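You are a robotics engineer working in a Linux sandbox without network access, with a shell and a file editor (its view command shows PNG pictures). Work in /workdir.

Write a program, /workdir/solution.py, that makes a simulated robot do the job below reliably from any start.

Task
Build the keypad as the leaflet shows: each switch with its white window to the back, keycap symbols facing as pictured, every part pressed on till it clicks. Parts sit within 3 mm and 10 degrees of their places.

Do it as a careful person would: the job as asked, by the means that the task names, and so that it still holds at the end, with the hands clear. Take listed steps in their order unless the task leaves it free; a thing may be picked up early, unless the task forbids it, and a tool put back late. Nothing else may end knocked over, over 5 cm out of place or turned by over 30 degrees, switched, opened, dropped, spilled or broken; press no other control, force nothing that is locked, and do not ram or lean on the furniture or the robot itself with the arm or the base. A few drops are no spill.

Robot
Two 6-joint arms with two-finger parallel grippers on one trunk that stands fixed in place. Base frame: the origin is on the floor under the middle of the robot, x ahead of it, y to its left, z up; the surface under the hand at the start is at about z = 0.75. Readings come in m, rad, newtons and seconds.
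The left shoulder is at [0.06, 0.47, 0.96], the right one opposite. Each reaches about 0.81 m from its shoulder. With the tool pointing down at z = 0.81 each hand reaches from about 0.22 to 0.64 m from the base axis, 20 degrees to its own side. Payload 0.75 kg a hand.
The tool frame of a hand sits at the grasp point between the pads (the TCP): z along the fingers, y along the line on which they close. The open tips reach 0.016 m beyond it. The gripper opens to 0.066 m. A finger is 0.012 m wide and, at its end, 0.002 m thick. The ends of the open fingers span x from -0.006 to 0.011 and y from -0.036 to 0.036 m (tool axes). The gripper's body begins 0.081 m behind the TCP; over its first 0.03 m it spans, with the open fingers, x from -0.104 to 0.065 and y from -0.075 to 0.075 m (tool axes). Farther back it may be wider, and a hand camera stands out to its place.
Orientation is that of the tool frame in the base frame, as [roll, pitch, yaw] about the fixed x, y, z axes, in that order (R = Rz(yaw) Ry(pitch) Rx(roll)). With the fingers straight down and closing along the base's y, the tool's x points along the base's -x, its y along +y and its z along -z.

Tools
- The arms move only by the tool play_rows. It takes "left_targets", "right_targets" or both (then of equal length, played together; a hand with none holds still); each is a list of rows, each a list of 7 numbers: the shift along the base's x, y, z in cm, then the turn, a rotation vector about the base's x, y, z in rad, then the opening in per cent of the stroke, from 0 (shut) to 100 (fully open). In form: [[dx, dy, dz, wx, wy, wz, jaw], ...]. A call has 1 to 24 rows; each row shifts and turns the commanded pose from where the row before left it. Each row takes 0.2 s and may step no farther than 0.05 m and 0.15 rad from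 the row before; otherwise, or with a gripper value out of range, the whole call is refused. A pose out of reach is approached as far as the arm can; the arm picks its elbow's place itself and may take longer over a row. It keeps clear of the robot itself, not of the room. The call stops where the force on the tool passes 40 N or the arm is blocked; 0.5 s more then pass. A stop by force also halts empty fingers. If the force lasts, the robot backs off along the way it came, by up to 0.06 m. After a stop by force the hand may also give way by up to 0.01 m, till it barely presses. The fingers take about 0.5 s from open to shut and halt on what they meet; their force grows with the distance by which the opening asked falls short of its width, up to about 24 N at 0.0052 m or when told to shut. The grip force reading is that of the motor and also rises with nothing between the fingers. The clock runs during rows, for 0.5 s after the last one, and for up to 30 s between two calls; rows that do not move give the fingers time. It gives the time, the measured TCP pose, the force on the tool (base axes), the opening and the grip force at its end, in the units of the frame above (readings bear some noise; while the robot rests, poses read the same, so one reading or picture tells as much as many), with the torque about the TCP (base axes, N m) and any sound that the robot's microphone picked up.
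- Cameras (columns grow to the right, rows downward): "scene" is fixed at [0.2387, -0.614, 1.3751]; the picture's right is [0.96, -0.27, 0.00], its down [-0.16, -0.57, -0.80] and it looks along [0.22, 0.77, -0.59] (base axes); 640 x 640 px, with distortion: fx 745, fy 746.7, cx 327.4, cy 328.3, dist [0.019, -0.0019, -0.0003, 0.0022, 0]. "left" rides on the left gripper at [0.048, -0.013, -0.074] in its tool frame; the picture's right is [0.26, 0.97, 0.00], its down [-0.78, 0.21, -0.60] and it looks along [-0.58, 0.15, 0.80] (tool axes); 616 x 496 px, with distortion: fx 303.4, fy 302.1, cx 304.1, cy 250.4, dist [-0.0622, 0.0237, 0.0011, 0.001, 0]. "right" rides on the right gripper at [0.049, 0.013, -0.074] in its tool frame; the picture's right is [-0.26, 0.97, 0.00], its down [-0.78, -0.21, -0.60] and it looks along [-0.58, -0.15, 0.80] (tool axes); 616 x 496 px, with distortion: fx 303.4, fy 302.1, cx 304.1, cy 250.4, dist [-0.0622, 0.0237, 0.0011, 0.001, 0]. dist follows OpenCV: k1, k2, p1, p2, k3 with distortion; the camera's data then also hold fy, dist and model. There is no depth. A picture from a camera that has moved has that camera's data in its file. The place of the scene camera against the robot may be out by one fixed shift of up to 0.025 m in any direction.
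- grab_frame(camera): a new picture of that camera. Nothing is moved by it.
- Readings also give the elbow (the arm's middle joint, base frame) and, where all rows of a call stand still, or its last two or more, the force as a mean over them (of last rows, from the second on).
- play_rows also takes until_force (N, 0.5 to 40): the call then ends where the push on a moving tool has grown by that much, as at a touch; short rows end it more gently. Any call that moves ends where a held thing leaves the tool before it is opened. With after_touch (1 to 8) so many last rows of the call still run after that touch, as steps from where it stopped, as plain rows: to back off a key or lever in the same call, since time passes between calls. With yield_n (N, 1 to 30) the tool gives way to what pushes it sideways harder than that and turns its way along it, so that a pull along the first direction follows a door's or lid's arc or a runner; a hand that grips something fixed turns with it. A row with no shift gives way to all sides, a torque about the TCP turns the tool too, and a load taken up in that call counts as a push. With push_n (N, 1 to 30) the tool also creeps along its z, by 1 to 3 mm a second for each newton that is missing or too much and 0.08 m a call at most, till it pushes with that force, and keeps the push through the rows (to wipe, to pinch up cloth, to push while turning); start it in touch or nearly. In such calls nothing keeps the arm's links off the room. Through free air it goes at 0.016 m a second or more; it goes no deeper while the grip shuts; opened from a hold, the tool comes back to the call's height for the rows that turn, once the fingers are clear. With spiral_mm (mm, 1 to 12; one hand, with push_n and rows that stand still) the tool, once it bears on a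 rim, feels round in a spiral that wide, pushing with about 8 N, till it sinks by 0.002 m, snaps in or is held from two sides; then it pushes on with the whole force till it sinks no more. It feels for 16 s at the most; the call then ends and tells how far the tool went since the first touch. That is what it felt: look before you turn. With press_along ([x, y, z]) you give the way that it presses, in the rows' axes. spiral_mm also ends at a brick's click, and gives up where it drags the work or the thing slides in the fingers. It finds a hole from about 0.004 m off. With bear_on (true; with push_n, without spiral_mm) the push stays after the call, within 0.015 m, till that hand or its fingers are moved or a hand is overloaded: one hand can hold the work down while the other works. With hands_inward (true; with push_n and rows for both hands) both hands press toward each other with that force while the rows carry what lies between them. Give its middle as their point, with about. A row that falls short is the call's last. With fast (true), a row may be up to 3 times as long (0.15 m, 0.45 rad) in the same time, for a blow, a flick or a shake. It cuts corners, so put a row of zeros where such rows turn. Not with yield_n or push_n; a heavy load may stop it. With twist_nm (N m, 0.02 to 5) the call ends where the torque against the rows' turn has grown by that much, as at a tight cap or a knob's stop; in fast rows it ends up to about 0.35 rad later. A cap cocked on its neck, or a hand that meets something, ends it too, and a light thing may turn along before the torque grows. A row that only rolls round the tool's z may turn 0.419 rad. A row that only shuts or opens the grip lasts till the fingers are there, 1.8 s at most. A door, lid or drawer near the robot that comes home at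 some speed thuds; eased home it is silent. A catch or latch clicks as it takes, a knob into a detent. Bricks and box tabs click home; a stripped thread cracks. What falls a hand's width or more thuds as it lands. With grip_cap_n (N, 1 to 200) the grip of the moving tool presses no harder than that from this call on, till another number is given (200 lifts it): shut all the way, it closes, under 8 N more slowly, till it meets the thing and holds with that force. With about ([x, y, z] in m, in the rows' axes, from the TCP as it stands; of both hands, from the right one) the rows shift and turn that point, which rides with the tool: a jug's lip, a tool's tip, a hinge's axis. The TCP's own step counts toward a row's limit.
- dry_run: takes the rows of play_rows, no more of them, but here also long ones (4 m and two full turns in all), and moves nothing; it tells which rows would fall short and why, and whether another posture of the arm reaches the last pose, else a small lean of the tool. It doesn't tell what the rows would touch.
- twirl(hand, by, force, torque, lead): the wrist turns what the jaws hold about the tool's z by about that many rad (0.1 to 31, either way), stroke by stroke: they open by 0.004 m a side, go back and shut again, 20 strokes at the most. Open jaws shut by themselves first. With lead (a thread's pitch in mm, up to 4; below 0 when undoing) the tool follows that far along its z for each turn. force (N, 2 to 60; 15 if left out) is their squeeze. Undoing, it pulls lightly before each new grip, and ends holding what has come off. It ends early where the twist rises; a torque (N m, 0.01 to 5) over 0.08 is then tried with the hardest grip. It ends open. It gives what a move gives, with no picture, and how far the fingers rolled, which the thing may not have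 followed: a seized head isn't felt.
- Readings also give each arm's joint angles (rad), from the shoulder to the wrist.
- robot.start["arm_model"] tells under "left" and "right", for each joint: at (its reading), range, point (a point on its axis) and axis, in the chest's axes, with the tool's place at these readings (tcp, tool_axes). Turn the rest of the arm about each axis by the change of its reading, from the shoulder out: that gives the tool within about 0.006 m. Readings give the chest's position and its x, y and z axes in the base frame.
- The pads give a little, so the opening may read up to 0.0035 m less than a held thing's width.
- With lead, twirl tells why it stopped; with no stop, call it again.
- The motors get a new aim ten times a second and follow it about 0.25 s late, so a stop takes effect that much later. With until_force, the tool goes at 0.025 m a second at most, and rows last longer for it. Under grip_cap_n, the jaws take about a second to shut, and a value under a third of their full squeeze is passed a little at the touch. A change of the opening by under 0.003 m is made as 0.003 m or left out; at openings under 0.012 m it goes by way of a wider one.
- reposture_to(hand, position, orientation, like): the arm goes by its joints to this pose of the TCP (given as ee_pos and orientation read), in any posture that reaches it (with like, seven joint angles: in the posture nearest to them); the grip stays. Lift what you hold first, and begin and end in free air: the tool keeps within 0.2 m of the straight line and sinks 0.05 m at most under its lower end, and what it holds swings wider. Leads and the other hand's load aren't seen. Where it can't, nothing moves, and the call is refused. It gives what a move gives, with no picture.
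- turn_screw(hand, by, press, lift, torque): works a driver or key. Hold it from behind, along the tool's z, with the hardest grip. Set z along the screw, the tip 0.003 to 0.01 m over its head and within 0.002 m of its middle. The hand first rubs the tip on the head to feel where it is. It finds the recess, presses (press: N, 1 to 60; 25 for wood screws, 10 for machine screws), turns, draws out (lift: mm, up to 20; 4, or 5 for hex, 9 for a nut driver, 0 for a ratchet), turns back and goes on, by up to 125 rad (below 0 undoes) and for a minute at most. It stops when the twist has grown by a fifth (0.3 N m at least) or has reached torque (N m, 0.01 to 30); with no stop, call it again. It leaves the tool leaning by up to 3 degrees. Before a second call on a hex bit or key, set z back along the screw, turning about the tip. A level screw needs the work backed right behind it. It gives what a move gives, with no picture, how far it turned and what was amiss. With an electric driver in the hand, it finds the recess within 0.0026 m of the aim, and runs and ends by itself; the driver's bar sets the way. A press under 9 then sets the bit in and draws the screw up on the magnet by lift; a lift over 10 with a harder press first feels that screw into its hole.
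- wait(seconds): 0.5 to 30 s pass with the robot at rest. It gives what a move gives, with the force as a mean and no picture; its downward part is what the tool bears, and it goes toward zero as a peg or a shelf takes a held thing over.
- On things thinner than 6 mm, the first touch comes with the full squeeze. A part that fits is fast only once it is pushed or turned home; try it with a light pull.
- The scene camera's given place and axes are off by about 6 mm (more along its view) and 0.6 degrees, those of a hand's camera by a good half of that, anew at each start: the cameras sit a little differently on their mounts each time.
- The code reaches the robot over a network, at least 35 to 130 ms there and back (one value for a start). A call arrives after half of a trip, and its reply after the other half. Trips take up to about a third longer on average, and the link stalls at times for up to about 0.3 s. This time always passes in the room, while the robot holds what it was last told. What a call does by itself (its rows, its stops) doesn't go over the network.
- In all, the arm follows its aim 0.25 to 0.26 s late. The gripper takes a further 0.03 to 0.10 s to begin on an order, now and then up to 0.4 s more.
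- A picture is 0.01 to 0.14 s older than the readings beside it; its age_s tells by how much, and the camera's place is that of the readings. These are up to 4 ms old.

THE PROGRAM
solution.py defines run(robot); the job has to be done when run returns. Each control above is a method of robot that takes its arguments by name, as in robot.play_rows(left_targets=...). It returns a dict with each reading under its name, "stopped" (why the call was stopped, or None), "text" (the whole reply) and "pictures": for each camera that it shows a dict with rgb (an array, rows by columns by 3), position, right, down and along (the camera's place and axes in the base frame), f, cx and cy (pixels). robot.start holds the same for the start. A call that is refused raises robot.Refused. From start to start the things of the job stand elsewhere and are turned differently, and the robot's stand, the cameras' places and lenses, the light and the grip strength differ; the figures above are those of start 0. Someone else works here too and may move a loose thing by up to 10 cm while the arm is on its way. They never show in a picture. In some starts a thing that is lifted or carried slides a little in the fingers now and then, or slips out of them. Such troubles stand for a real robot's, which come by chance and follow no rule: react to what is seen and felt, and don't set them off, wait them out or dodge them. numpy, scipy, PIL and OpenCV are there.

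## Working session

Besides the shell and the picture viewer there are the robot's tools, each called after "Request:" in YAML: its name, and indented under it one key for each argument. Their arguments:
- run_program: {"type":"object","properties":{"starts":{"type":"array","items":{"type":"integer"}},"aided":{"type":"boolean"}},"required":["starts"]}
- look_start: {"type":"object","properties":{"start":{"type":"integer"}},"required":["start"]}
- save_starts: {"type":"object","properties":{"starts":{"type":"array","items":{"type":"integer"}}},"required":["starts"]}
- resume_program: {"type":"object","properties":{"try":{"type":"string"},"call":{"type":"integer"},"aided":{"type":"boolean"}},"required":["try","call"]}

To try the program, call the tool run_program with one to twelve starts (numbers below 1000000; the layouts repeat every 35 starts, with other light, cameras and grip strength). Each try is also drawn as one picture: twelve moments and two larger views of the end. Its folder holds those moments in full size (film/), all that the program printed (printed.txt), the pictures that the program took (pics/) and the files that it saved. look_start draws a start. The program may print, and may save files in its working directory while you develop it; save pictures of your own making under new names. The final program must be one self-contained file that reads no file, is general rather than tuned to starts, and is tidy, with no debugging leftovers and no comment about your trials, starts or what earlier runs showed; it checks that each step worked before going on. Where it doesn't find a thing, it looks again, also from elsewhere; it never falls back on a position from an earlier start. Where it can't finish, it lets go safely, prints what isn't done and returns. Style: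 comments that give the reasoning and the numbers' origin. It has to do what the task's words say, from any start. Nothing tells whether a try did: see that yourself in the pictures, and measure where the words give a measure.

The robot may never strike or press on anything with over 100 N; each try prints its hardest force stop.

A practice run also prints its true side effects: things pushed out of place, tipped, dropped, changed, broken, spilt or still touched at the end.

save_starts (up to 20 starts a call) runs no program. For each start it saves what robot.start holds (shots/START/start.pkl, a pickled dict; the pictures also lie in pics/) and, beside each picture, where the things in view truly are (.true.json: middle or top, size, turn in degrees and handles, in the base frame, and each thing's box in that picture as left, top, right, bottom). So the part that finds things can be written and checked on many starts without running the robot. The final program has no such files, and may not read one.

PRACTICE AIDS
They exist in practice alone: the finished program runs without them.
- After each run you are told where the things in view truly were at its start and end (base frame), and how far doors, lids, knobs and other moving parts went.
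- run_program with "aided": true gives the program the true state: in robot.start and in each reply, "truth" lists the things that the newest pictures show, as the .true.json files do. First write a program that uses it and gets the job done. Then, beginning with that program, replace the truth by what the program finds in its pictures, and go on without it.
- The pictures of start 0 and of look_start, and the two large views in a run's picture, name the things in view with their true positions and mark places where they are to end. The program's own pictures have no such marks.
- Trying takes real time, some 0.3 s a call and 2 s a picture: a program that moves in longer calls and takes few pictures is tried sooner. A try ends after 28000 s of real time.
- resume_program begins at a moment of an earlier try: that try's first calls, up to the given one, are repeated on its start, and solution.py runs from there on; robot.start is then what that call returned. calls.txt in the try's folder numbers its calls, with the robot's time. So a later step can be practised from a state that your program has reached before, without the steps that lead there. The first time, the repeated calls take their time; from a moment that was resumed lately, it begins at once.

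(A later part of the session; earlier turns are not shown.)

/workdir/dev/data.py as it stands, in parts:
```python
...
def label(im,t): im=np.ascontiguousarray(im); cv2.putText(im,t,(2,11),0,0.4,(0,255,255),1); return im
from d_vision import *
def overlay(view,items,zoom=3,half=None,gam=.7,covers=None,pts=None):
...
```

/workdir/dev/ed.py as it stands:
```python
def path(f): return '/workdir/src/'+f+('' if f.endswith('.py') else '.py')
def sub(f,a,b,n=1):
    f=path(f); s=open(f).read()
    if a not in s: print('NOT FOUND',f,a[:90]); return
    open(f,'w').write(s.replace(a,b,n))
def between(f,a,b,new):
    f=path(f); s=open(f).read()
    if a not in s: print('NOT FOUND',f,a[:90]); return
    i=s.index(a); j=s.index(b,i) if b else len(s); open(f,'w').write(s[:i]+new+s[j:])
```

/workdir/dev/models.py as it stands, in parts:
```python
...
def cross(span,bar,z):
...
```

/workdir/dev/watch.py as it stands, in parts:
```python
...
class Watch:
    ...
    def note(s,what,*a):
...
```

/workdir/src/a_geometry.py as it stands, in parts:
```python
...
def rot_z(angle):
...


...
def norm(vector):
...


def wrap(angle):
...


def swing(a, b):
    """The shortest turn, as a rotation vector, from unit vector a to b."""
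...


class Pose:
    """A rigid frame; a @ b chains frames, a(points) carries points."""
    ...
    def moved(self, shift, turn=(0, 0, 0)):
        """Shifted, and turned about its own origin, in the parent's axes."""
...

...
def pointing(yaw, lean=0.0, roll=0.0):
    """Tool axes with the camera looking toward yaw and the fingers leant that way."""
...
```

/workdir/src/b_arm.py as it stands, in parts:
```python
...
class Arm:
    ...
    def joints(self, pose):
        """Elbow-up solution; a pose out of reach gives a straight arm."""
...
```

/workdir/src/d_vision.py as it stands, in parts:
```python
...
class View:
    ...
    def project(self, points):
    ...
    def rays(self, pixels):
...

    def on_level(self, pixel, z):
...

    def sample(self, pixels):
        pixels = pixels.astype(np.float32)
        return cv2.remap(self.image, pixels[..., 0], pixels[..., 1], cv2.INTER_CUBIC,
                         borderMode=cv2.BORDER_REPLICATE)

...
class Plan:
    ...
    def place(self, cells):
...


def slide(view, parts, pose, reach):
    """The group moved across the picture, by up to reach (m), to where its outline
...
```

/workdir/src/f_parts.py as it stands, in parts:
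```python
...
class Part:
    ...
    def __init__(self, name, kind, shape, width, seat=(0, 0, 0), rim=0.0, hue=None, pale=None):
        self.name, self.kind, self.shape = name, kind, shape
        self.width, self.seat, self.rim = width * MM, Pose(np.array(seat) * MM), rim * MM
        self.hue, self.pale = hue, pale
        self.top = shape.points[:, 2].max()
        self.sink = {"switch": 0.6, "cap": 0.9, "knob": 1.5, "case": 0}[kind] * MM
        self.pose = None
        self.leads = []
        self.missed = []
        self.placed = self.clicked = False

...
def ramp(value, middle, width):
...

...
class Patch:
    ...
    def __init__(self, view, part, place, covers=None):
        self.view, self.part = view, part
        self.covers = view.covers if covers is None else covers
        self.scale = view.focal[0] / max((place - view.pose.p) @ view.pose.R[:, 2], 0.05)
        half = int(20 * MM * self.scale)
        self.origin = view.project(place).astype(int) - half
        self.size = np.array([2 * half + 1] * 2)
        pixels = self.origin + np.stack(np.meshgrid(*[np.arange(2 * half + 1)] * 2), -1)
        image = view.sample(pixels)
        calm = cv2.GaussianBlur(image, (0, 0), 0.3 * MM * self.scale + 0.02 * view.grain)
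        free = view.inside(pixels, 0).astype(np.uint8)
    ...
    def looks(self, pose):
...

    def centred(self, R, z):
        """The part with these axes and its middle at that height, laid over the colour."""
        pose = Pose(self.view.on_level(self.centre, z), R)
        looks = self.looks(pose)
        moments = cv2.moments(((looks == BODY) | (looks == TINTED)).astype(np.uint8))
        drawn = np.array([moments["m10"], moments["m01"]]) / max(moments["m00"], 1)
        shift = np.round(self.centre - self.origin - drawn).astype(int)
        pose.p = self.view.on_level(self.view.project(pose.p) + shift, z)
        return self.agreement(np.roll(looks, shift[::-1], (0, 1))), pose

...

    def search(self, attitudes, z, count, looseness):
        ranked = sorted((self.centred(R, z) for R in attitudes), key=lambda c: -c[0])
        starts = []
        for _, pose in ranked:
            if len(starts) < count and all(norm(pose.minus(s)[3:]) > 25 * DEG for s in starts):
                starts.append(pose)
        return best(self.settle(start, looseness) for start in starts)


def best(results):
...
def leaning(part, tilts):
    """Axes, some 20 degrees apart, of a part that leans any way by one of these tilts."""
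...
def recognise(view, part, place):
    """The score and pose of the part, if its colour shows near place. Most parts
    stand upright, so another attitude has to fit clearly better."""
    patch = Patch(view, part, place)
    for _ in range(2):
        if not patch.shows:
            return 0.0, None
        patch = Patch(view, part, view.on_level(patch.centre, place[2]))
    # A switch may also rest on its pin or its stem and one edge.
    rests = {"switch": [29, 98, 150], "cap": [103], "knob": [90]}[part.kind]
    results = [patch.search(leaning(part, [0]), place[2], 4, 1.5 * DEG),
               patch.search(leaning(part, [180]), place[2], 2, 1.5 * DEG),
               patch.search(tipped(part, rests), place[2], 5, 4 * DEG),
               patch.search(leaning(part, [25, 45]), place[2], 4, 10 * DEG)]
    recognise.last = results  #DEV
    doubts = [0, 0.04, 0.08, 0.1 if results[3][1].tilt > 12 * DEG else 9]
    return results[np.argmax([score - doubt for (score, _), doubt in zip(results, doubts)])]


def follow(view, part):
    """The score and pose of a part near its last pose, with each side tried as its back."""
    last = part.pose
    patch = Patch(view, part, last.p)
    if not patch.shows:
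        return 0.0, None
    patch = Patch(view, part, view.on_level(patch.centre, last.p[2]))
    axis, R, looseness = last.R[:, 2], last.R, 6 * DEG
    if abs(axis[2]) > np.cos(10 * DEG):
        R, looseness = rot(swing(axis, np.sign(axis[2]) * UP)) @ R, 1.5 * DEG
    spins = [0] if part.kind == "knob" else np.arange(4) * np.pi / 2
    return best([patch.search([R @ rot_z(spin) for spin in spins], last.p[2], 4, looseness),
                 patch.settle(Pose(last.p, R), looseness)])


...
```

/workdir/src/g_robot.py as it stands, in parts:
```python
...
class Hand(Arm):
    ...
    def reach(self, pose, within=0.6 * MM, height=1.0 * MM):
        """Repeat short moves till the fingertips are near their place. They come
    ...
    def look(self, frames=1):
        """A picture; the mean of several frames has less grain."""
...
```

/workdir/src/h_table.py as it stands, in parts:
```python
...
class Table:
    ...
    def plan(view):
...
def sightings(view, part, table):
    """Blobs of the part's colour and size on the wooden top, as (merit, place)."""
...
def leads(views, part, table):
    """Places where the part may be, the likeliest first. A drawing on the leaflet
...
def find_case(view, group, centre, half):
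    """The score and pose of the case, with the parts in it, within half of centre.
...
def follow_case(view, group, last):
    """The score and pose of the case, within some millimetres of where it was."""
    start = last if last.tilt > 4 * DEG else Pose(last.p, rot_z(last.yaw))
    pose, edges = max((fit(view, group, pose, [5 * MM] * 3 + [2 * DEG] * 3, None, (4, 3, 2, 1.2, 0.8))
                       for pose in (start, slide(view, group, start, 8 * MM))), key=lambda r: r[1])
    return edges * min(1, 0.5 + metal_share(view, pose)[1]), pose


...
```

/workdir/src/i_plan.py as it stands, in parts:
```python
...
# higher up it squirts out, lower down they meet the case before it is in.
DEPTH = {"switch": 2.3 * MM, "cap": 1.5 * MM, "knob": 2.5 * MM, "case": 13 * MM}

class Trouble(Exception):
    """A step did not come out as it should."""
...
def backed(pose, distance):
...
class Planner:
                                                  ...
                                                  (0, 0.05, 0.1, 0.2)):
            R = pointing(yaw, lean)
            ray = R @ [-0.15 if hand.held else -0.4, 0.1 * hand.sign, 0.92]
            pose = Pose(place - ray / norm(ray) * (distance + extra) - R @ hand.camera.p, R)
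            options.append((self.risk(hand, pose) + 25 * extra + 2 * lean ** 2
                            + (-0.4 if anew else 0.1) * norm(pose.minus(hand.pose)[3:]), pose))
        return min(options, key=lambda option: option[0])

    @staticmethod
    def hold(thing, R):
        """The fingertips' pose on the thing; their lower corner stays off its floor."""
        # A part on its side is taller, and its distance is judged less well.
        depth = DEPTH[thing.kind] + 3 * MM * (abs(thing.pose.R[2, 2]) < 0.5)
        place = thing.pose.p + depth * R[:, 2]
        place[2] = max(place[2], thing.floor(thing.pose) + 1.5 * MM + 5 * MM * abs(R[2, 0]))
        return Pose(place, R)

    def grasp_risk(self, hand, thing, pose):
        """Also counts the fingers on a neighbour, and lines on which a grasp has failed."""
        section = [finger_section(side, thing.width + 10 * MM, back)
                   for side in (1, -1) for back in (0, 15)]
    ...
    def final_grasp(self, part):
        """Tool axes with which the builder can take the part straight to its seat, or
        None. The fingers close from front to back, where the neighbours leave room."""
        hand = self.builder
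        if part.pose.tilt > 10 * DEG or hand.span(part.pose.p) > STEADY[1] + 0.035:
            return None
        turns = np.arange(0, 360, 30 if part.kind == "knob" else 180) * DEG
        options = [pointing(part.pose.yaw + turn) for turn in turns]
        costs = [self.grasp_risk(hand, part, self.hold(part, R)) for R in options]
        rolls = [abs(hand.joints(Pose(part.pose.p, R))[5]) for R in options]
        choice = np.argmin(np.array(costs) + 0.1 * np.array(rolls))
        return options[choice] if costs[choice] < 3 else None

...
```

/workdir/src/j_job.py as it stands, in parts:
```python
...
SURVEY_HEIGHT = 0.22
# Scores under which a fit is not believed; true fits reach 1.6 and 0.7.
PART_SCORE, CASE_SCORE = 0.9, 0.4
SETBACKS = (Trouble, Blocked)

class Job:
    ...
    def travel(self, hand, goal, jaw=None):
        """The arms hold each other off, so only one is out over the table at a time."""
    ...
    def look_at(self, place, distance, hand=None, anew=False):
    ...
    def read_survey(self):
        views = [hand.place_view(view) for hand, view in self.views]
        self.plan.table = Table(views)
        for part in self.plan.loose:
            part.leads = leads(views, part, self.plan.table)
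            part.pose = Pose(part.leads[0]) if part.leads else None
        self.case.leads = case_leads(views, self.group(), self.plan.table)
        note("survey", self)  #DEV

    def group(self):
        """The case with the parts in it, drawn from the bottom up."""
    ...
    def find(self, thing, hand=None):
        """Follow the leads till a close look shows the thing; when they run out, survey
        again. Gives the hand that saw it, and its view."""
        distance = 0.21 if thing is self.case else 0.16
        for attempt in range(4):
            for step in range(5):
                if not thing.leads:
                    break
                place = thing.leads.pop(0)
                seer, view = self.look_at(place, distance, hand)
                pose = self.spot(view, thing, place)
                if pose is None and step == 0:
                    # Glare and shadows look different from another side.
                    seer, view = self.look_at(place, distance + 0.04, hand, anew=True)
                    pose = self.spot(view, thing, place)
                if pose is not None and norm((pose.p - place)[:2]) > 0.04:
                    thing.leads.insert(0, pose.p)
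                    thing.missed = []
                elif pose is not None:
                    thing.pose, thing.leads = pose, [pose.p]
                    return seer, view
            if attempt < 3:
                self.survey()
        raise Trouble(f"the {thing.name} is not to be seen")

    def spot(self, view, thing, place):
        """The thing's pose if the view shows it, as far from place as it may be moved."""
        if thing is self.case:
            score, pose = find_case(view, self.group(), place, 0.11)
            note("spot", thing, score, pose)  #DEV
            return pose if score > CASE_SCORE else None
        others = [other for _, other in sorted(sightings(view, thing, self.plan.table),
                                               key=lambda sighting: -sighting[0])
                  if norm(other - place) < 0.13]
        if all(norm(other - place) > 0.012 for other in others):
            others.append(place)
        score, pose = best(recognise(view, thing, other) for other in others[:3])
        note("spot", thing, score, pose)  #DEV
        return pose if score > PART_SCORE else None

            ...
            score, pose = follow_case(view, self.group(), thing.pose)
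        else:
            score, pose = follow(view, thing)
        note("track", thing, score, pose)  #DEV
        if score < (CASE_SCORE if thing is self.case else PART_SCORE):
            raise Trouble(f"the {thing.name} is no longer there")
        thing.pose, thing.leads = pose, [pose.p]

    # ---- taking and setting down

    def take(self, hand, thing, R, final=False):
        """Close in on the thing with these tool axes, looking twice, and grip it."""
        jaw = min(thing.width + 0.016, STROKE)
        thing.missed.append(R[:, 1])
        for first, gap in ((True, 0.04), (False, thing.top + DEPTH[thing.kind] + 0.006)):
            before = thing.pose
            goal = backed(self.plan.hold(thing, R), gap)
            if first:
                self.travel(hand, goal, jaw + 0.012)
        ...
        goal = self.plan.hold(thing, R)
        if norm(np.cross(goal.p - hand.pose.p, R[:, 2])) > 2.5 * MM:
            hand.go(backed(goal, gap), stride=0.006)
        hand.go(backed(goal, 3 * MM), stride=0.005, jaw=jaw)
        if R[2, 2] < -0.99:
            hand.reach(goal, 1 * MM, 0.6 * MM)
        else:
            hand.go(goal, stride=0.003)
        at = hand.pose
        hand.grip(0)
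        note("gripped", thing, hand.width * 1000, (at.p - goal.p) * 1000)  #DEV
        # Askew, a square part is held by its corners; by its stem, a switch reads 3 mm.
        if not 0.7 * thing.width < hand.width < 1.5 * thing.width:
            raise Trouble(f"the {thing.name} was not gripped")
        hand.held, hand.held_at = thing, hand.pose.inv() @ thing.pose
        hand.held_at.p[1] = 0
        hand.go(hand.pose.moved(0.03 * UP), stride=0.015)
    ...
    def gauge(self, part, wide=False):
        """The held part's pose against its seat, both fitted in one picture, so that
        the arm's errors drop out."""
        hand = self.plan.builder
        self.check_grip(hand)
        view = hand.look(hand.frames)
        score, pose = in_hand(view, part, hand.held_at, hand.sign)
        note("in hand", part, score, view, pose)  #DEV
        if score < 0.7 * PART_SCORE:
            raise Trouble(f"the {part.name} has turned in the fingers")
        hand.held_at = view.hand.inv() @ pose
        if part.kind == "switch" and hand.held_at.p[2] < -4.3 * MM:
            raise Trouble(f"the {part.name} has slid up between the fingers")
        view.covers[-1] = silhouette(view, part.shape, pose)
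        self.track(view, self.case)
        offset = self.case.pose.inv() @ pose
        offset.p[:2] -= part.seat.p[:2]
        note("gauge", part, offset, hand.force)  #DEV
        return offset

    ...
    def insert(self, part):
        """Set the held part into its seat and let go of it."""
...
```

```bash
cd /workdir && python - <<'E'
import sys; sys.path.insert(0,'dev')
from ed import *
sub('d_vision','''    def sample(self''','''    def beside(self, pixel, place):
        """The point that shows at pixel and lies nearest to place."""
        ray = self.rays(pixel)[0]
        return self.pose.p + ray * (ray @ (place - self.pose.p))

    def sample(self''')
sub('f_parts','''        self.view, self.part = view, part
''','''        self.view, self.part, self.place = view, part, place
''')
between('f_parts','''    def centred(''','''        looks = self.looks(pose)
        moments''','''    def centred(self, R):
        """The part with these axes, laid over the colour."""
        pose = Pose(self.view.beside(self.centre, self.place), R)
''')
sub('f_parts','pose.p = self.view.on_level(self.view.project(pose.p) + shift, z)','pose.p = self.view.beside(self.view.project(pose.p) + shift, self.place)')
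sub('f_parts','attitudes, z, count','attitudes, count')
sub('f_parts','self.centred(R, z)','self.centred(R)')
sub('f_parts','), place[2], ','), ',4)
sub('f_parts','], last.p[2], 4','], 4')
sub('f_parts','view.on_level(patch.centre, last.p[2])','view.beside(patch.centre, last.p)')
sub('h_table','slide(view, group, start, 8 * MM)','slide(view, group, start, 13 * MM)')
sub('i_plan','"switch": 2.3 * MM','"switch": 2.2 * MM')
between('i_plan','''        if part.pose.tilt > 10 * DEG or''','''        return options[choice]''','''        if part.pose.tilt > 45 * DEG:
            return None
        axes = part.pose.R if part.pose.tilt > 10 * DEG else rot_z(part.pose.yaw)
        turns = np.arange(0, 360, 30 if part.kind == "knob" else 180) * DEG
        poses = [self.hold(part, axes @ pointing(turn)) for turn in turns]
        # A nearly straight arm finds the depth of the grasp too coarsely.
        costs = [self.grasp_risk(hand, part, pose) + 9 * (hand.joints(pose)[2] < 0.85) for pose in poses]
        choice = np.argmin([cost + 0.1 * abs(hand.joints(pose)[5]) + 2 * abs(pose.R[2, 1])
                            for cost, pose in zip(costs, poses)])
''')
sub('i_plan','return options[choice] if','return poses[choice].R if')
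sub('i_plan','''    @staticmethod
    def tilt_cost(thing, tilt):
        """A cap or knob that is set down askew falls upright; a switch is top-heavy. Of
        a thing that lies on its head, one turn can only bring it on to its side."""
        allowed = {"case": 3, "switch": 12,''','''    @staticmethod
    def tilt_cost(thing, tilt):
        """A cap or knob that is set down askew falls upright; a switch may stay leaning.
        Of a thing that lies on its head, one turn can only bring it on to its side."""
        allowed = {"case": 3, "switch": 15,''')
sub('j_job','''# Scores under which a fit is not believed; true fits reach 1.6 and 0.7.
PART_SCORE, CASE_SCORE = 0.9, 0.4
''','')
sub('f_parts','''        self.pose = None
''','''        # A fit is not believed under the first score, and is clear over the second.
        self.doubtful, self.clear = (0.4, 0.55) if kind == "case" else (0.9, 1.35)
        self.pose = None
''')
sub('j_job','0.7 * PART_SCORE','0.7 * part.doubtful',2)
sub('j_job','''            part.leads = leads(views, part, self.plan.table)
''','''            part.leads = leads(views, part, self.plan.table)
            if part.hue is None:
                # The other parts have grey in them too; the knob is last in the list.
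                others = [other.pose.p for other in self.plan.loose[:-1] if other.pose]
                part.leads.sort(key=lambda lead: any(norm(lead - other) < 0.015 for other in others))
''')
between('j_job','''                seer, view = self.look_at(place, distance, hand)
''','''            if attempt < 3:''','''                score, pose, seer, view = self.spot(thing, place, distance, hand)
                if score < thing.clear and (step == 0 or score > thing.doubtful):
                    # Glare and shadows look different from another side.
                    score, pose, seer, view = best([
                        (score, pose, seer, view), self.spot(thing, place, distance + 0.03, hand, True)])
                if score < thing.doubtful:
                    continue
                if norm((pose.p - place)[:2]) < 0.04:
                    thing.pose, thing.leads = pose, [pose.p]
                    return seer, view
                thing.leads.insert(0, pose.p)
                thing.missed = []
''')
between('j_job','''    def spot(self''','''    # ---- taking''','''    def spot(self, thing, place, distance, hand, anew=False):
        """Look for the thing as far from place as it may have been moved. Gives its
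        score and pose, the hand that looked, and the view."""
        hand, view = self.look_at(place, distance, hand, anew)
        if thing is self.case:
            score, pose = find_case(view, self.group(), place, 0.11)
        else:
            seen = sorted(sightings(view, thing, self.plan.table), key=lambda sighting: -sighting[0])
            places = [other for _, other in seen if norm(other - place) < 0.13][:3]
            if all(norm(other - place) > 0.012 for other in places):
                places.append(place)
            score, pose = best(recognise(view, thing, other) for other in places)
        note("spot", thing, score, pose)  #DEV
        return score, pose, hand, view

    def track(self, view, thing):
        """Refine the thing's pose from a closer view; gives the score."""
        if thing is self.case:
            score, pose = follow_case(view, self.group(), thing.pose)
        else:
            score, pose = follow(view, thing)
        note("track", thing, score, pose)  #DEV
        if score < thing.doubtful:
            raise Trouble(f"the {thing.name} is no longer there")
        thing.pose, thing.leads = pose, [pose.p]
        return score

''')
between('j_job','''    def take(self''','''        at = hand.pose''','''    def sight(self, view, thing, R, final):
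        """Track the thing; gives the score, and the tool axes turned along with it."""
        before = thing.pose.R
        score = self.track(view, thing)
        tip = swing(before[:, 2], thing.pose.R[:, 2])
        spin = 0 if thing.kind == "knob" else Pose(R=(rot(tip) @ before).T @ thing.pose.R).yaw
        if norm(tip) > 30 * DEG or final and abs(spin) > 45 * DEG:
            raise Trouble(f"the {thing.name} lies otherwise than it seemed")
        if thing.pose.tilt < 10 * DEG:
            return score, rot_z(wrap(4 * spin) / 4) @ R
        return score, rot(final * (tip + spin * before[:, 2]) / 2) @ R

    def take(self, hand, thing, R, final=False):
        """Close in on the thing with these tool axes, looking twice, and grip it."""
        thing.missed.append(R[:, 1])
        # A hand that is rolled sideways has one finger close to the table.
        jaw = min(thing.width + (0.016 if abs(R[2, 1]) < 0.2 else 0.01), STROKE)
        gap = thing.top + DEPTH[thing.kind] + 0.006
        self.travel(hand, backed(self.plan.hold(thing, R), 0.04), jaw + 0.012)
        far_score, R = self.sight(hand.look(hand.frames), thing, R, final)
        far = thing.pose.p
        hand.go(backed(self.plan.hold(thing, R), gap), stride=0.01)
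        view = hand.look(hand.frames)
        score, R = self.sight(view, thing, R, final)
        # Distance is judged from size; the clearer of the two views counts more.
        thing.pose.p += (ramp(far_score - score, 0.1, 0.5)
                         * (view.beside(view.project(thing.pose.p), far) - thing.pose.p))
        goal = self.plan.hold(thing, R)
        if norm(np.cross(goal.p - hand.pose.p, R[:, 2])) > 2.5 * MM:
            hand.go(backed(goal, gap), stride=0.006)
        hand.go(backed(goal, 3 * MM), stride=0.005, jaw=jaw)
        if R[2, 2] < -0.99:
            hand.reach(goal, 1 * MM, 0.6 * MM)
        else:
            hand.go(goal, stride=0.003)
            if norm(goal.p - hand.pose.p) > 1.5 * MM:
                hand.go(goal, stride=0.003)
''')
E
python dev/smoke.py 027_start47; python dev/reg.py '02[67]*' 'T>20 or "orange" in name' | tail -12
```

```text
case 0.9 left y-54/l-0 [300.  80. 750.] y-75/l-0 True 
blue switch 0.1 left y-82/l-0 [310.  50. 750.] y-60/l-0 True [array([472.7, 326.1, 762. ])]
green cap 8.5 left y-180/l-35 [290. 120. 750.] y-120/l50 False [array([491.2, 148.1, 762. ])]
knob 0.2 left y120/l-15 [310.  50. 750.] y-60/l-15 False [array([473. , 325.9, 762. ])]
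ok 2.1s
026_start56 10 spot blue switch 92 1.02 [-5.  -2.4  5.8 -0.   0.8]
026_start56 11 track blue switch 92 1.42 [-7.4  9.1  1.5 -0.  -1.2]
026_start56 12 track blue switch 92 1.57 [-4.6 10.5 -0.8 -0.  -1.7]
026_start56 28 spot blue switch 25 1.16 [ 1.4 -0.   0.9  2.5 -2.8]
026_start56 49 spot blue switch 36 0.0 [0. 0. 0. 0. 0.]
026_start56 59 track blue switch 106 1.84 [-9.5  3.2  0.8  0.  -1.8]
026_start56 60 track blue switch 106 1.72 [-6.9  4.4 -1.9 -0.  -3.7]
027_start58 77 track green cap 180 0.84 [ 4.1  1.3  5.   0.  -1.4]
027_start58 88 track green cap 104 1.61 [ 6.1  5.6  2.5 -0.  -0.6]
027_start58 89 track green cap 104 1.64 [ 5.5  5.4  3.7  0.  -0.8]
027_start58 91 spot green cap 104 1.53 [ 2.4  3.6  6.6 -0.  -2. ]
11 of 69 mean score 1.553 z sd 1.78 12s
```

Request:
run_program:
  starts: [58,47]
  aided: true

```text
start 58: the program ran to its end; ended at 440 s after 415 calls; force stops 0; side effects: none; picture: runs/031_start58/film.png
truly, at the start (base frame, m): keypad case middle [0.439, 0.067, 0.767], turned 149.0 degrees; blue key switch middle [0.293, 0.303, 0.759], turned -11.0 degrees; orange key switch middle [0.492, 0.164, 0.759], turned -137.0 degrees; purple key switch middle [0.445, 0.338, 0.759], turned -66.0 degrees; yellow keycap middle [0.403, 0.229, 0.764], turned -99.0 degrees; green keycap middle [0.263, 0.266, 0.755], turned 164.0 degrees; red keycap middle [0.317, 0.073, 0.755], turned -141.0 degrees; volume knob middle [0.284, 0.163, 0.758], turned -63.0 degrees; keycap rack middle [0.399, -0.07, 0.755], turned -90.0 degrees; leaflet middle [0.633, 0.05, 0.883], turned -89.0 degrees; fuse middle [0.407, -0.253, 0.77], turned -90.0 degrees; switch rack middle [0.399, 0.25, 0.755], turned -90.0 degrees; preamp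 valve middle [0.477, -0.253, 0.789], turned -90.0 degrees; fuse cap middle [0.407, -0.305, 0.78], turned -90.0 degrees; power valve middle [0.549, -0.253, 0.8], turned -90.0 degrees; preamp valve middle [0.477, -0.305, 0.789], turned -90.0 degrees
truly, at the end (base frame, m): keypad case middle [0.268, 0.023, 0.767], turned -89.0 degrees; yellow keycap middle [0.267, 0.061, 0.784], turned -89.0 degrees; green keycap middle [0.268, 0.042, 0.784], turned -89.0 degrees; red keycap middle [0.268, 0.023, 0.784], turned -89.0 degrees; volume knob middle [0.269, -0.013, 0.782], turned -88.0 degrees; red patch lead middle [0.335, 0.547, 0.754]; yellow power lead middle [0.233, 0.547, 0.752]; pilot lamp lens middle [0.407, -0.357, 0.778], turned -90.0 degrees; jack plug middle [0.305, 0.639, 0.757], turned 0.0 degrees; amplifier chassis middle [0.467, -0.59, 0.815], turned -90.0 degrees; jack plug middle [0.365, 0.639, 0.757], turned 0.0 degrees; preamp valve middle [0.477, -0.357, 0.789], turned -90.0 degrees; fuse cap middle [0.407, -0.305, 0.78], turned -90.0 degrees; preamp valve middle [0.477, -0.305, 0.789], turned -90.0 degrees; pedalboard middle [0.47, 0.72, 0.797], turned -90.0 degrees; power valve middle [0.549, -0.357, 0.8], turned -90.0 degrees
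Setback: the orange switch has slid up between the fingers
Setback: the purple switch has turned in the fingers
The keypad is built.

start 47: the program ran to its end; ended at 569 s after 396 calls; force stops 0; side effects: none; picture: runs/031_start47/film.png
truly, at the start (base frame, m): keypad case middle [0.412, 0.095, 0.767], turned 126.0 degrees; blue key switch middle [0.485, 0.338, 0.759], turned -172.0 degrees; orange key switch middle [0.392, -0.014, 0.759], turned -151.0 degrees; purple key switch middle [0.609, 0.058, 0.759], turned -116.0 degrees; yellow keycap middle [0.327, -0.074, 0.755], turned -91.0 degrees; green keycap middle [0.506, 0.158, 0.755], turned 162.0 degrees; red keycap middle [0.485, -0.146, 0.755], turned 159.0 degrees; volume knob middle [0.588, 0.158, 0.758], turned -150.0 degrees; fuse middle [0.507, -0.253, 0.77], turned -90.0 degrees; keycap rack middle [0.499, -0.07, 0.755], turned -90.0 degrees; switch rack middle [0.499, 0.25, 0.755], turned -90.0 degrees; fuse cap middle [0.507, -0.305, 0.78], turned -90.0 degrees; preamp valve middle [0.577, -0.253, 0.789], turned -90.0 degrees; pilot lamp lens middle [0.507, -0.357, 0.778], turned -90.0 degrees; preamp valve middle [0.577, -0.305, 0.789], turned -90.0 degrees; valve rack middle [0.577, -0.305, 0.76], turned -90.0 degrees
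truly, at the end (base frame, m): keypad case middle [0.329, 0.202, 0.767], turned -135.0 degrees; blue key switch middle [0.356, 0.228, 0.773], turned -135.0 degrees; orange key switch middle [0.342, 0.215, 0.773], turned -135.0 degrees; purple key switch middle [0.329, 0.202, 0.773], turned -135.0 degrees; yellow keycap middle [0.356, 0.228, 0.784], turned -136.0 degrees; green keycap middle [0.342, 0.215, 0.784], turned -135.0 degrees; red keycap middle [0.329, 0.202, 0.784], turned -135.0 degrees; volume knob middle [0.303, 0.176, 0.782], turned -29.0 degrees; amplifier chassis middle [0.567, -0.59, 0.815], turned -90.0 degrees; fuse cap middle [0.507, -0.305, 0.78], turned -90.0 degrees; pedalboard middle [0.57, 0.72, 0.797], turned -90.0 degrees; fuse middle [0.507, -0.253, 0.77], turned -90.0 degrees; switch rack middle [0.499, 0.25, 0.755], turned -90.0 degrees; valve rack middle [0.577, -0.305, 0.76], turned -90.0 degrees; preamp valve middle [0.577, -0.253, 0.789], turned -90.0 degrees
Setback: the red cap is no longer there
Setback: the case is no longer there
The keypad is built.
```

```bash
cd /workdir && ls && wc -l src/*.py && cat solution.py && cat dev/watch.py && ls runs | tail -8 && free -m
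```

```text
dev
pics
runs
shots
solution.py
src
start0
   90 src/a_geometry.py
  149 src/b_arm.py
  119 src/c_shapes.py
  239 src/d_vision.py
   54 src/e_hand.py
  257 src/f_parts.py
  122 src/g_robot.py
  174 src/h_table.py
  217 src/i_plan.py
  476 src/j_job.py
 1897 total
import sys; sys.path.insert(0,'/workdir/dev'); from watch import run
"""Development wrapper: runs the job with logs (out.txt, trace.txt, log.pkl)."""
import sys,os,time,pickle,traceback; sys.path.insert(0,'/workdir/src'); sys.path.insert(0,'/workdir/dev')
import j_job
from j_job import *
np.set_printoptions(precision=1,suppress=True,linewidth=200)
def nm(n): return n.replace('key switch','switch').replace('keycap','cap').replace('volume ','').replace('keypad ','')
class Watch:
    def __init__(s,robot):
        s.T={}; s.log=[]; s.f=open('out.txt','w'); s.tf=open('trace.txt','w'); s.t=0; s.calls=0
        s.truth(robot.start.get('truth')); j_job.note=s.note
        w=s
        def trace(h,rows,r):
            w.t=r['t']; print('   #',h.side[0],len(rows),np.sum(rows,0)[:3]*10,'->',h.pose.p*1000,'F',h.force,'w',round(h.width*1000,1),'aim-q',(h.aim-h.q)*1000,(r['stopped'] or '')[:80],[l for l in r['text'].splitlines() if l.startswith('heard')] or '',file=w.tf,flush=True)
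        Arm.trace=trace
        Hand.saw=staticmethod(s.saw)
    def truth(s,t):
        if t: s.T.update({nm(x['name']):x for x in t})
    def saw(s,h,v,pic,truth):
        s.truth(truth)
        png=cv2.imencode('.png',np.clip(np.round(v.rgb),0,255).astype('uint8'))[1]
        if len(s.log)>=12: s.flush(s.log[-12])
        s.log.append(dict(pic,rgb=None,png=png,truth=dict(s.T),width=v.width,side=h.side,view=v,gains=h.gains,notes=[],held=h.held and h.held.name,held_at=h.held_at and Pose(h.held_at.p,h.held_at.R)))
    def rel(s,p):
        if p.name not in s.T or 'case' not in s.T: return ''
        c=s.T['case']; t=s.T[p.name]; c=Pose(c['centre'],rot_z(c['yaw']*DEG))
        return f"TRUE {(c.inv()(np.array(t['centre']))*1000-[0,0,5]-p.seat.p*1000*[1,1,0])} y{wrap(t['yaw']*DEG-c.yaw)/DEG:.0f} T{t['tilt']}"
    def err(s,p,pose):
        if pose is None: return 'none'
        o=f"{pose.p*1000} y{pose.yaw/DEG:.0f} T{pose.tilt/DEG:.0f}"
        t=s.T.get(p.name)
        if t: o+=f" ERR {(pose.p-t['centre'])*1000-[0,0,5*(p.kind=='case')]} y{wrap(pose.yaw-t['yaw']*DEG)/DEG:.0f} T{t['tilt']}"
        return o
    def note(s,what,*a):
        def yl(R): return f"y{np.arctan2(-R[0,1],R[1,1])/DEG:.0f}/l{np.arcsin(-R[2,0])/DEG:.0f}"
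        if what in('spot','track'):
            s.log[-1]['notes'].append((what,a[0].name,a[1],a[2],a[0].pose)); a=(a[0].name,round(a[1],2),s.err(a[0],a[2]))
        elif what=='in hand':
            s.log[-1]['notes'].append((what,a[0].name,a[1],a[3],None)); r=a[2].hand.inv()@a[3]
            a=(a[0].name,round(a[1],2),r.p*1000,rotvec(r.R@DOWN)[:2]/DEG if abs(wrap(Pose(R=r.R@DOWN).yaw))<1.6 else rotvec(r.R@pointing(np.pi))[:2]/DEG)
        elif what=='gauge': a=(a[1].p*1000,rotvec(a[1].R)/DEG,s.rel(a[0]),'F',a[2])
        elif what=='inspect': a=(a[0].name,round(a[1],2),a[2].p*1000,rotvec(a[2].R)/DEG,s.rel(a[0]))
        elif what=='SEATED': a=(a[0].name,s.rel(a[0]))
        elif what=='ferry': a=(a[0].name,round(a[1],1))+((a[2].side,yl(a[3]),'->',a[4]*1000,yl(a[5])) if a[1]<1e9 else ())
        elif what=='survey':
            j=a[0]; t=j.plan.table; o=[f"leaflet {t.leaflet:.3f}"]
            for p in j.plan.loose+[j.case]:
                tr=s.T.get(p.name); o.append(p.name.replace(' switch','S').replace(' cap','C')+':'+','.join(f"{norm((l-tr['centre'])[:2])*1000:.0f}" if tr else str(l[:2]*1000) for l in p.leads))
            a=o; s.log[-1]['table']=dict(top=t.top,bare=t.bare.copy(),around=t.around.astype('f2'))
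        a=[x.name if isinstance(x,Part) else round(float(x),2) if isinstance(x,(float,np.floating)) else np.array(x) if isinstance(x,list) and x and isinstance(x[0],float) else x for x in a]
        for f in (s.f,s.tf): print(f"{s.t:.0f}s v{len(s.log)-1}",what,*a,file=f,flush=True)
    def flush(s,d):
        v=d.pop('view',None)
        if v: d.update(campose=v.pose,hand=v.hand,read=v.read,covers=v.covers)
    def done(s):
        import resource; s.note('MB',resource.getrusage(0).ru_maxrss//1024)
        for d in s.log: s.flush(d)
        pickle.dump(s.log,open('log.pkl','wb'))
def run(robot):
    w=Watch(robot)
    try: j_job.run(robot)
    except Exception: w.note('CRASH',traceback.format_exc()); print('CRASH',traceback.format_exc()[-200:])
    finally: w.done()
029_start42
029_start47
029_start58
030_start39
030_start47
030_start58
031_start47
031_start58
               total        used        free      shared  buff/cache   available
Mem:            3984         311        3441          13         456        3672
Swap:              0           0           0
```

```bash
cd /workdir && cat src/a_*.py src/b_*.py src/c_*.py
```

```text
import copy
import itertools

import cv2
import numpy as np
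from scipy.spatial.transform import Rotation

MM = 0.001
DEG = np.pi / 180
TABLE = 0.75
UP = np.array([0.0, 0.0, 1.0])


# ---------------------------------------------------------------- geometry

def rot(vector):
    return cv2.Rodrigues(np.asarray(vector, float))[0]


def rot_x(angle):
    return rot([angle, 0, 0])


def rot_y(angle):
    return rot([0, angle, 0])


def rot_z(angle):
    return rot([0, 0, angle])


def rotvec(matrix):
    return Rotation.from_matrix(matrix).as_rotvec()


def norm(vector):
    return float(np.linalg.norm(vector))


def wrap(angle):
    return (angle + np.pi) % (2 * np.pi) - np.pi


def swing(a, b):
    """The shortest turn, as a rotation vector, from unit vector a to b."""
    axis = np.cross(a, b)
    return axis * np.arctan2(norm(axis), a @ b) / max(norm(axis), 1e-12)


class Pose:
    """A rigid frame; a @ b chains frames, a(points) carries points."""

    def __init__(self, p=(0, 0, 0), R=np.eye(3)):
        self.p = np.array(p, float)
        self.R = np.array(R, float)

    def __matmul__(self, other):
        return Pose(self(other.p), self.R @ other.R)

    def __call__(self, points):
        return np.asarray(points) @ self.R.T + self.p

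    def inv(self):
        return Pose(-self.R.T @ self.p, self.R.T)

    def moved(self, shift, turn=(0, 0, 0)):
        """Shifted, and turned about its own origin, in the parent's axes."""
        return Pose(self.p + shift, rot(turn) @ self.R)

    def minus(self, other):
        """The shift and turn for which other.moved() gives this frame."""
        return np.r_[self.p - other.p, rotvec(self.R @ other.R.T)]

    @property
    def yaw(self):
        return np.arctan2(self.R[1, 0] - self.R[0, 1], self.R[0, 0] + self.R[1, 1])

    @property
    def tilt(self):
        return np.arccos(np.clip(self.R[2, 2], -1, 1))


DOWN = np.diag([-1.0, 1.0, -1.0])


def pointing(yaw, lean=0.0, roll=0.0):
    """Tool axes with the camera looking toward yaw and the fingers leant that way."""
    return rot_z(yaw) @ rot_y(-lean) @ rot_x(roll) @ DOWN


from a_geometry import *  #DEV
# -------------------------------------------------------------------- arms

# Link lengths, from robot.start["arm_model"] turned back to zero readings.
UPPER_ARM = np.array([0.05955, 0.0, 0.3])
FOREARM = 0.3
WRIST_TO_TCP = 0.1998
STROKE = 0.066
# A joint rests short of its aim by its sag, and by a band of friction on the
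# side it came from (rad, measured with slow sweeps of each joint).
SAG = np.array([0, -20, -8, 0, 2, 0]) * 1e-3
BAND = np.array([3.5, 9, 4.5, 1, 1.5, 2]) * 1e-3
# Stiffness of shoulder and elbow (N m/rad): motor torque against aim error.
SHOULDER_STIFFNESS, ELBOW_STIFFNESS = 140.0, 370.0


class Blocked(Exception):
    """A move cannot be made, or met something on its way."""


class Arm:
    """One arm, steered joint by joint so that sag and friction can be allowed for."""

    def __init__(self, robot, side):
        self.robot, self.side = robot, side
        self.sign = 1 if side == "left" else -1
        self.shoulder = np.array([0.06, 0.47 * self.sign, 0.96])
        self.jaw = 100.0
        self.sounds = []
        self.take(robot.start)
        self.aim = self.q + SAG

    def forward(self, q):
        upper = rot_z(-self.sign * q[0]) @ rot_y(q[1])
        fore = upper @ rot_y(q[2])
        R = fore @ rot_z(-self.sign * q[3]) @ rot_y(q[4]) @ rot_z(-self.sign * q[5])
        return Pose(self.shoulder + upper @ UPPER_ARM + fore[:, 2] * FOREARM
                    + R[:, 2] * WRIST_TO_TCP, R)

    def joints(self, pose):
        """Elbow-up solution; a pose out of reach gives a straight arm."""
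        wrist = pose.p - WRIST_TO_TCP * pose.R[:, 2] - self.shoulder
        heading = np.arctan2(wrist[1], wrist[0])
        upper, crank = norm(UPPER_ARM), np.arctan2(UPPER_ARM[0], UPPER_ARM[2])
        bend = np.arccos(np.clip((wrist @ wrist - upper ** 2 - FOREARM ** 2)
                                 / (2 * upper * FOREARM), -1, 1))
        rise = (np.arctan2(norm(wrist[:2]), wrist[2])
                - np.arctan2(FOREARM * np.sin(bend), upper + FOREARM * np.cos(bend)))
        M = (rot_z(heading) @ rot_y(rise + bend)).T @ pose.R
        return np.array([-self.sign * heading, rise - crank, bend + crank,
                         -self.sign * np.arctan2(M[1, 2], M[0, 2]),
                         np.arccos(np.clip(M[2, 2], -1, 1)),
                         -self.sign * np.arctan2(M[2, 1], -M[2, 0])])

    @staticmethod
    def slack(q):
        """How far (rad) the posture is from a straight elbow or wrist, or a joint's end."""
        return min(q[2] - 0.38, 2.6 - q[2], q[4] - 0.2, 2.15 - q[4], 3.0 - abs(q[5]),
                   1.9 - abs(q[3]), 1.2 - q[1], 2.0 - abs(q[0]))

    def take(self, reply):
        turn = Rotation.from_euler("xyz", reply[self.side + "_orientation"])
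        self.read = Pose(reply[self.side + "_ee_pos"], turn.as_matrix())
        self.q = self.joints(self.read)
        self.width = reply[self.side + "_grip_width"]
        self.force = np.array(reply[self.side + "_force"])
        self.reply = reply

    def play(self, aims, jaws=None, **how):
        """Send joint aims, one a row; longer steps are split to fit the row limits."""
        rows, last = [], self.forward(self.aim)
        for i, aim in enumerate(aims):
            pose = self.forward(aim)
            step = pose.minus(last)
            count = int(max(norm(step[:3]) / 0.048, norm(step[3:]) / 0.148)) + 1
            self.jaw = self.jaw if jaws is None else jaws[i]
            row = np.r_[step[:3] * 100 / count, step[3:] / count, self.jaw]
            rows += [row.tolist()] * count
            last = pose
        self.aim = np.array(aims[-1])
        for first in range(0, len(rows), 24):
            reply = self.robot.play_rows(**{self.side + "_targets": rows[first:first + 24]}, **how)
            self.take(reply)
            if hasattr(self, "trace"): self.trace(rows, reply)  #DEV
            self.sounds += [line for line in reply["text"].splitlines() if line.startswith("heard")]
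            if reply["stopped"]:
                self.aim = self.q + SAG
                raise Blocked(reply["stopped"])

    def route(self, start, goal, stride):
        """Postures from start to goal: an arc about the shoulder, with the wrist
        rolled the way round that keeps it inside its range."""
        def coordinates(q):
            pose = self.forward(q)
            arm = pose.p - self.shoulder
            lean = swing(-UP, pose.R[:, 2])
            yaw = Pose(R=rot(-lean) @ pose.R @ DOWN).yaw
            near = self.sign * (q[5] + q[3] * np.cos(q[4]) - q[0])
            return np.r_[np.arctan2(arm[1], arm[0]), norm(arm[:2]), arm[2], lean,
                         near + wrap(yaw - near)]

        a, b = coordinates(start), coordinates(goal)
        length = norm([(b[0] - a[0]) * max(a[1], b[1]), b[1] - a[1], b[2] - a[2]])
        count = int(max(length / stride, norm(b[3:] - a[3:]) / 0.135)) + 1
        path = []
        for t in np.arange(1, count + 1) / count:
            c = a + t * (b - a)
            place = self.shoulder + [c[1] * np.cos(c[0]), c[1] * np.sin(c[0]), c[2]]
            path.append(self.joints(Pose(place, rot(c[3:6]) @ rot_z(c[6]) @ DOWN)))
        return path

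    def move(self, *poses, stride=0.03, jaw=None, free=True, **how):
        """Go through poses as the motors read them. A free move also corrects the
        aim by what was missed; one that may end in contact must not."""
        aims, here = [], self.q
        for pose in poses:
            goal = self.joints(pose)
            if self.slack(goal) < -0.06 and norm(pose.p - self.read.p) > 0.05:
                raise Blocked("out of reach")
            path = self.route(here, goal, stride)
            for i, q in enumerate(path):
                ahead = q - (path[i - 3] if i >= 3 else here)
                aims.append(q + SAG + BAND * np.clip(ahead / 0.002, -1, 1))
            here = goal
        if jaw is not None:
            self.jaw = min(100.0, 100 * jaw / STROKE)
        # After a long step the arm needs one more row to come to rest.
        self.play(aims + aims[-1:] * (stride > 0.02), **how)
        if free:
            # Aims scatter by about 2.5 mrad, so half of a small miss is chance.
            miss = np.clip(self.q - here, -0.02, 0.02)
            self.aim += miss - np.clip(miss / 2, -0.0025, 0.0025)

    def clicked(self):
        return any("snap" in sound or "click" in sound for sound in self.sounds)

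    def grip(self, opening):
        self.jaw = min(100.0, 100 * opening / STROKE)
        self.play([self.aim] * 2)

    def load(self, newtons):
        """The change of aim that presses straight down; shifting the aim down
        instead would tip the stiff wrist and drag the work sideways."""
        arm = norm((self.read.p - self.shoulder)[:2])
        elbow = (rot_y(self.q[1]) @ UPPER_ARM)[0]
        return newtons * np.array([0, arm / SHOULDER_STIFFNESS,
                                   (arm - elbow) / ELBOW_STIFFNESS, 0, 0, 0])


from a_geometry import *  #DEV
# ------------------------------------------------------------------ shapes

# What a surface looks like.
NOTHING, BODY, WHITE, DARK, METAL, MIRROR, TINTED, RIBBED, VAGUE = range(9)
# How far the edges of each can be trusted.
TRUST = np.array([1, 1, 1, 1, 1, 0.3, 0.3, 0.6, 0])


def ring(width, depth, z, radius=0.0, x=0.0, y=0.0, steps=2):
    """Corners, anticlockwise, of a level rectangle with rounded corners (mm)."""
    corners = []
    for k, (sx, sy) in enumerate([(1, 1), (-1, 1), (-1, -1), (1, -1)]):
        for a in (k + np.linspace(0, 1, steps + 1 if radius else 1)) * np.pi / 2:
            corners.append([x + sx * (width / 2 - radius) + radius * np.cos(a),
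                            y + sy * (depth / 2 - radius) + radius * np.sin(a), z])
    return np.array(corners)


def disc(diameter, z, x=0.0, y=0.0, sides=20):
    a = np.arange(sides) * 2 * np.pi / sides
    return np.c_[x + diameter / 2 * np.cos(a), y + diameter / 2 * np.sin(a), np.full(sides, z)]


class Shape:
    """Convex blocks stacked along z, with flat marks on them. Faces that share a
    label form one smooth surface and show no edge between them."""

    def __init__(self, scale=1.0):
        self.unit = scale * MM
        self.points = np.zeros((0, 3))
        self.faces, self.labels, self.spans = [], [], []
        self.normals, self.anchors = np.zeros((0, 3)), np.zeros((0, 3))
        self.looks = [NOTHING]

    def label(self, look):
        self.looks.append(look)
        return len(self.looks) - 1

    def face(self, corners, label, span):
        corners = np.asarray(corners) * self.unit
        normal = np.cross(corners, np.roll(corners, -1, 0)).sum(0)
        self.faces.append(len(self.points) + np.arange(len(corners)))
        self.points = np.vstack([self.points, corners])
        self.normals = np.vstack([self.normals, normal / norm(normal)])
        self.anchors = np.vstack([self.anchors, corners[0]])
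        self.labels.append(label)
        self.spans.append(span)

    def block(self, low, high, look, top=None, plain=False):
        span = (low[0][2] * MM, high[0][2] * MM)
        side = self.label(look)
        for i in range(len(low)):
            self.face([low[i - 1], low[i], high[i], high[i - 1]], side, span)
        self.face(low[::-1], side if plain else self.label(look), span)
        self.face(high, side if plain else self.label(look if top is None else top), span)
        return self

    def mark(self, corners, look):
        """A mark on the block added last."""
        self.face(corners, self.label(look), self.spans[-1])
        return self

    def facing(self, eye):
        """The faces seen from eye (own axes), farthest block first."""
        spans = np.array(self.spans)
        gap = np.maximum(spans[:, 0] - eye[2], eye[2] - spans[:, 1])
        front = np.einsum("ij,ij->i", self.normals, eye - self.anchors) > 0
        return [i for i in np.argsort(-gap, kind="stable") if front[i]]


# Sizes (mm) were fitted to close pictures, scaled by the usual key pitch of 19.05.
# The case's origin is the middle of its top, with x toward the shaft and y to the
# back; a part's origin is its middle.
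CASE_HEIGHT = 22 * MM
KEY_X = (-38.05, -19.0, 0.05)
SHAFT_X = 36.0


def case_shape():
    edge = ring(120, 54, -1, 6, steps=4)
    shape = Shape().block(ring(120, 54, -22, 6, steps=4), edge, MIRROR, plain=True)
    shape.block(edge, ring(118, 52, 0, 5, steps=4), METAL)
    for x in KEY_X:
        shape.mark(ring(14.7, 14.7, 0, x=x), DARK)
    shape.block(disc(12.5, 0, SHAFT_X, sides=6), disc(12.5, 1, SHAFT_X, sides=6), MIRROR)
    return shape.block(disc(6, 1, SHAFT_X, sides=12), disc(6, 13, SHAFT_X, sides=12), MIRROR)


def switch_shape():
    def stem(z):
        arm = np.array([[2, -0.6, z], [2, 0.6, z], [0.6, 0.6, z]])
        return np.vstack([arm @ rot_z(k * np.pi / 2).T for k in range(4)])

    shape = Shape(1.018).block(disc(4, -9, sides=8), disc(4, -5.6, sides=8), DARK, plain=True)
    shape.block(ring(13.5, 13.5, -5.6), ring(13.7, 13.7, -0.8), DARK, plain=True)
    shape.block(ring(15.6, 15.6, -0.8), ring(15.6, 15.6, 0), BODY)
    shape.block(ring(13.8, 13.8, 0, 0.6, steps=1), ring(13.35, 13.35, 5.3, 0.6, steps=1), BODY)
    shape.mark(ring(7.95, 3.25, 5.3, y=4.75), WHITE)
    return shape.block(stem(5.3), stem(9), TINTED)


def cap_shape(marks, look):
    shoulder = ring(14.9, 14.9, 3.9, 0.9)
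    shape = Shape(1.015).block(ring(18, 18, -4.6, 1), shoulder, BODY)
    shape.mark(ring(4.6, 4.6, -4.6)[::-1], DARK)
    shape.block(shoulder, ring(14.4, 14.4, 4.6, 0.9), BODY, plain=True)
    for corners in marks:
        shape.mark(corners, look)
    return shape


def arrow(tip, base, half):
    corners = [(tip, 0, 4.6), (base, half, 4.6), (base, -half, 4.6)]
    return corners if tip > base else corners[::-1]


def knob_shape():
    return Shape().block(disc(21.9, -7.3, sides=24), disc(21.6, 7.3, sides=24), RIBBED, top=BODY)
```

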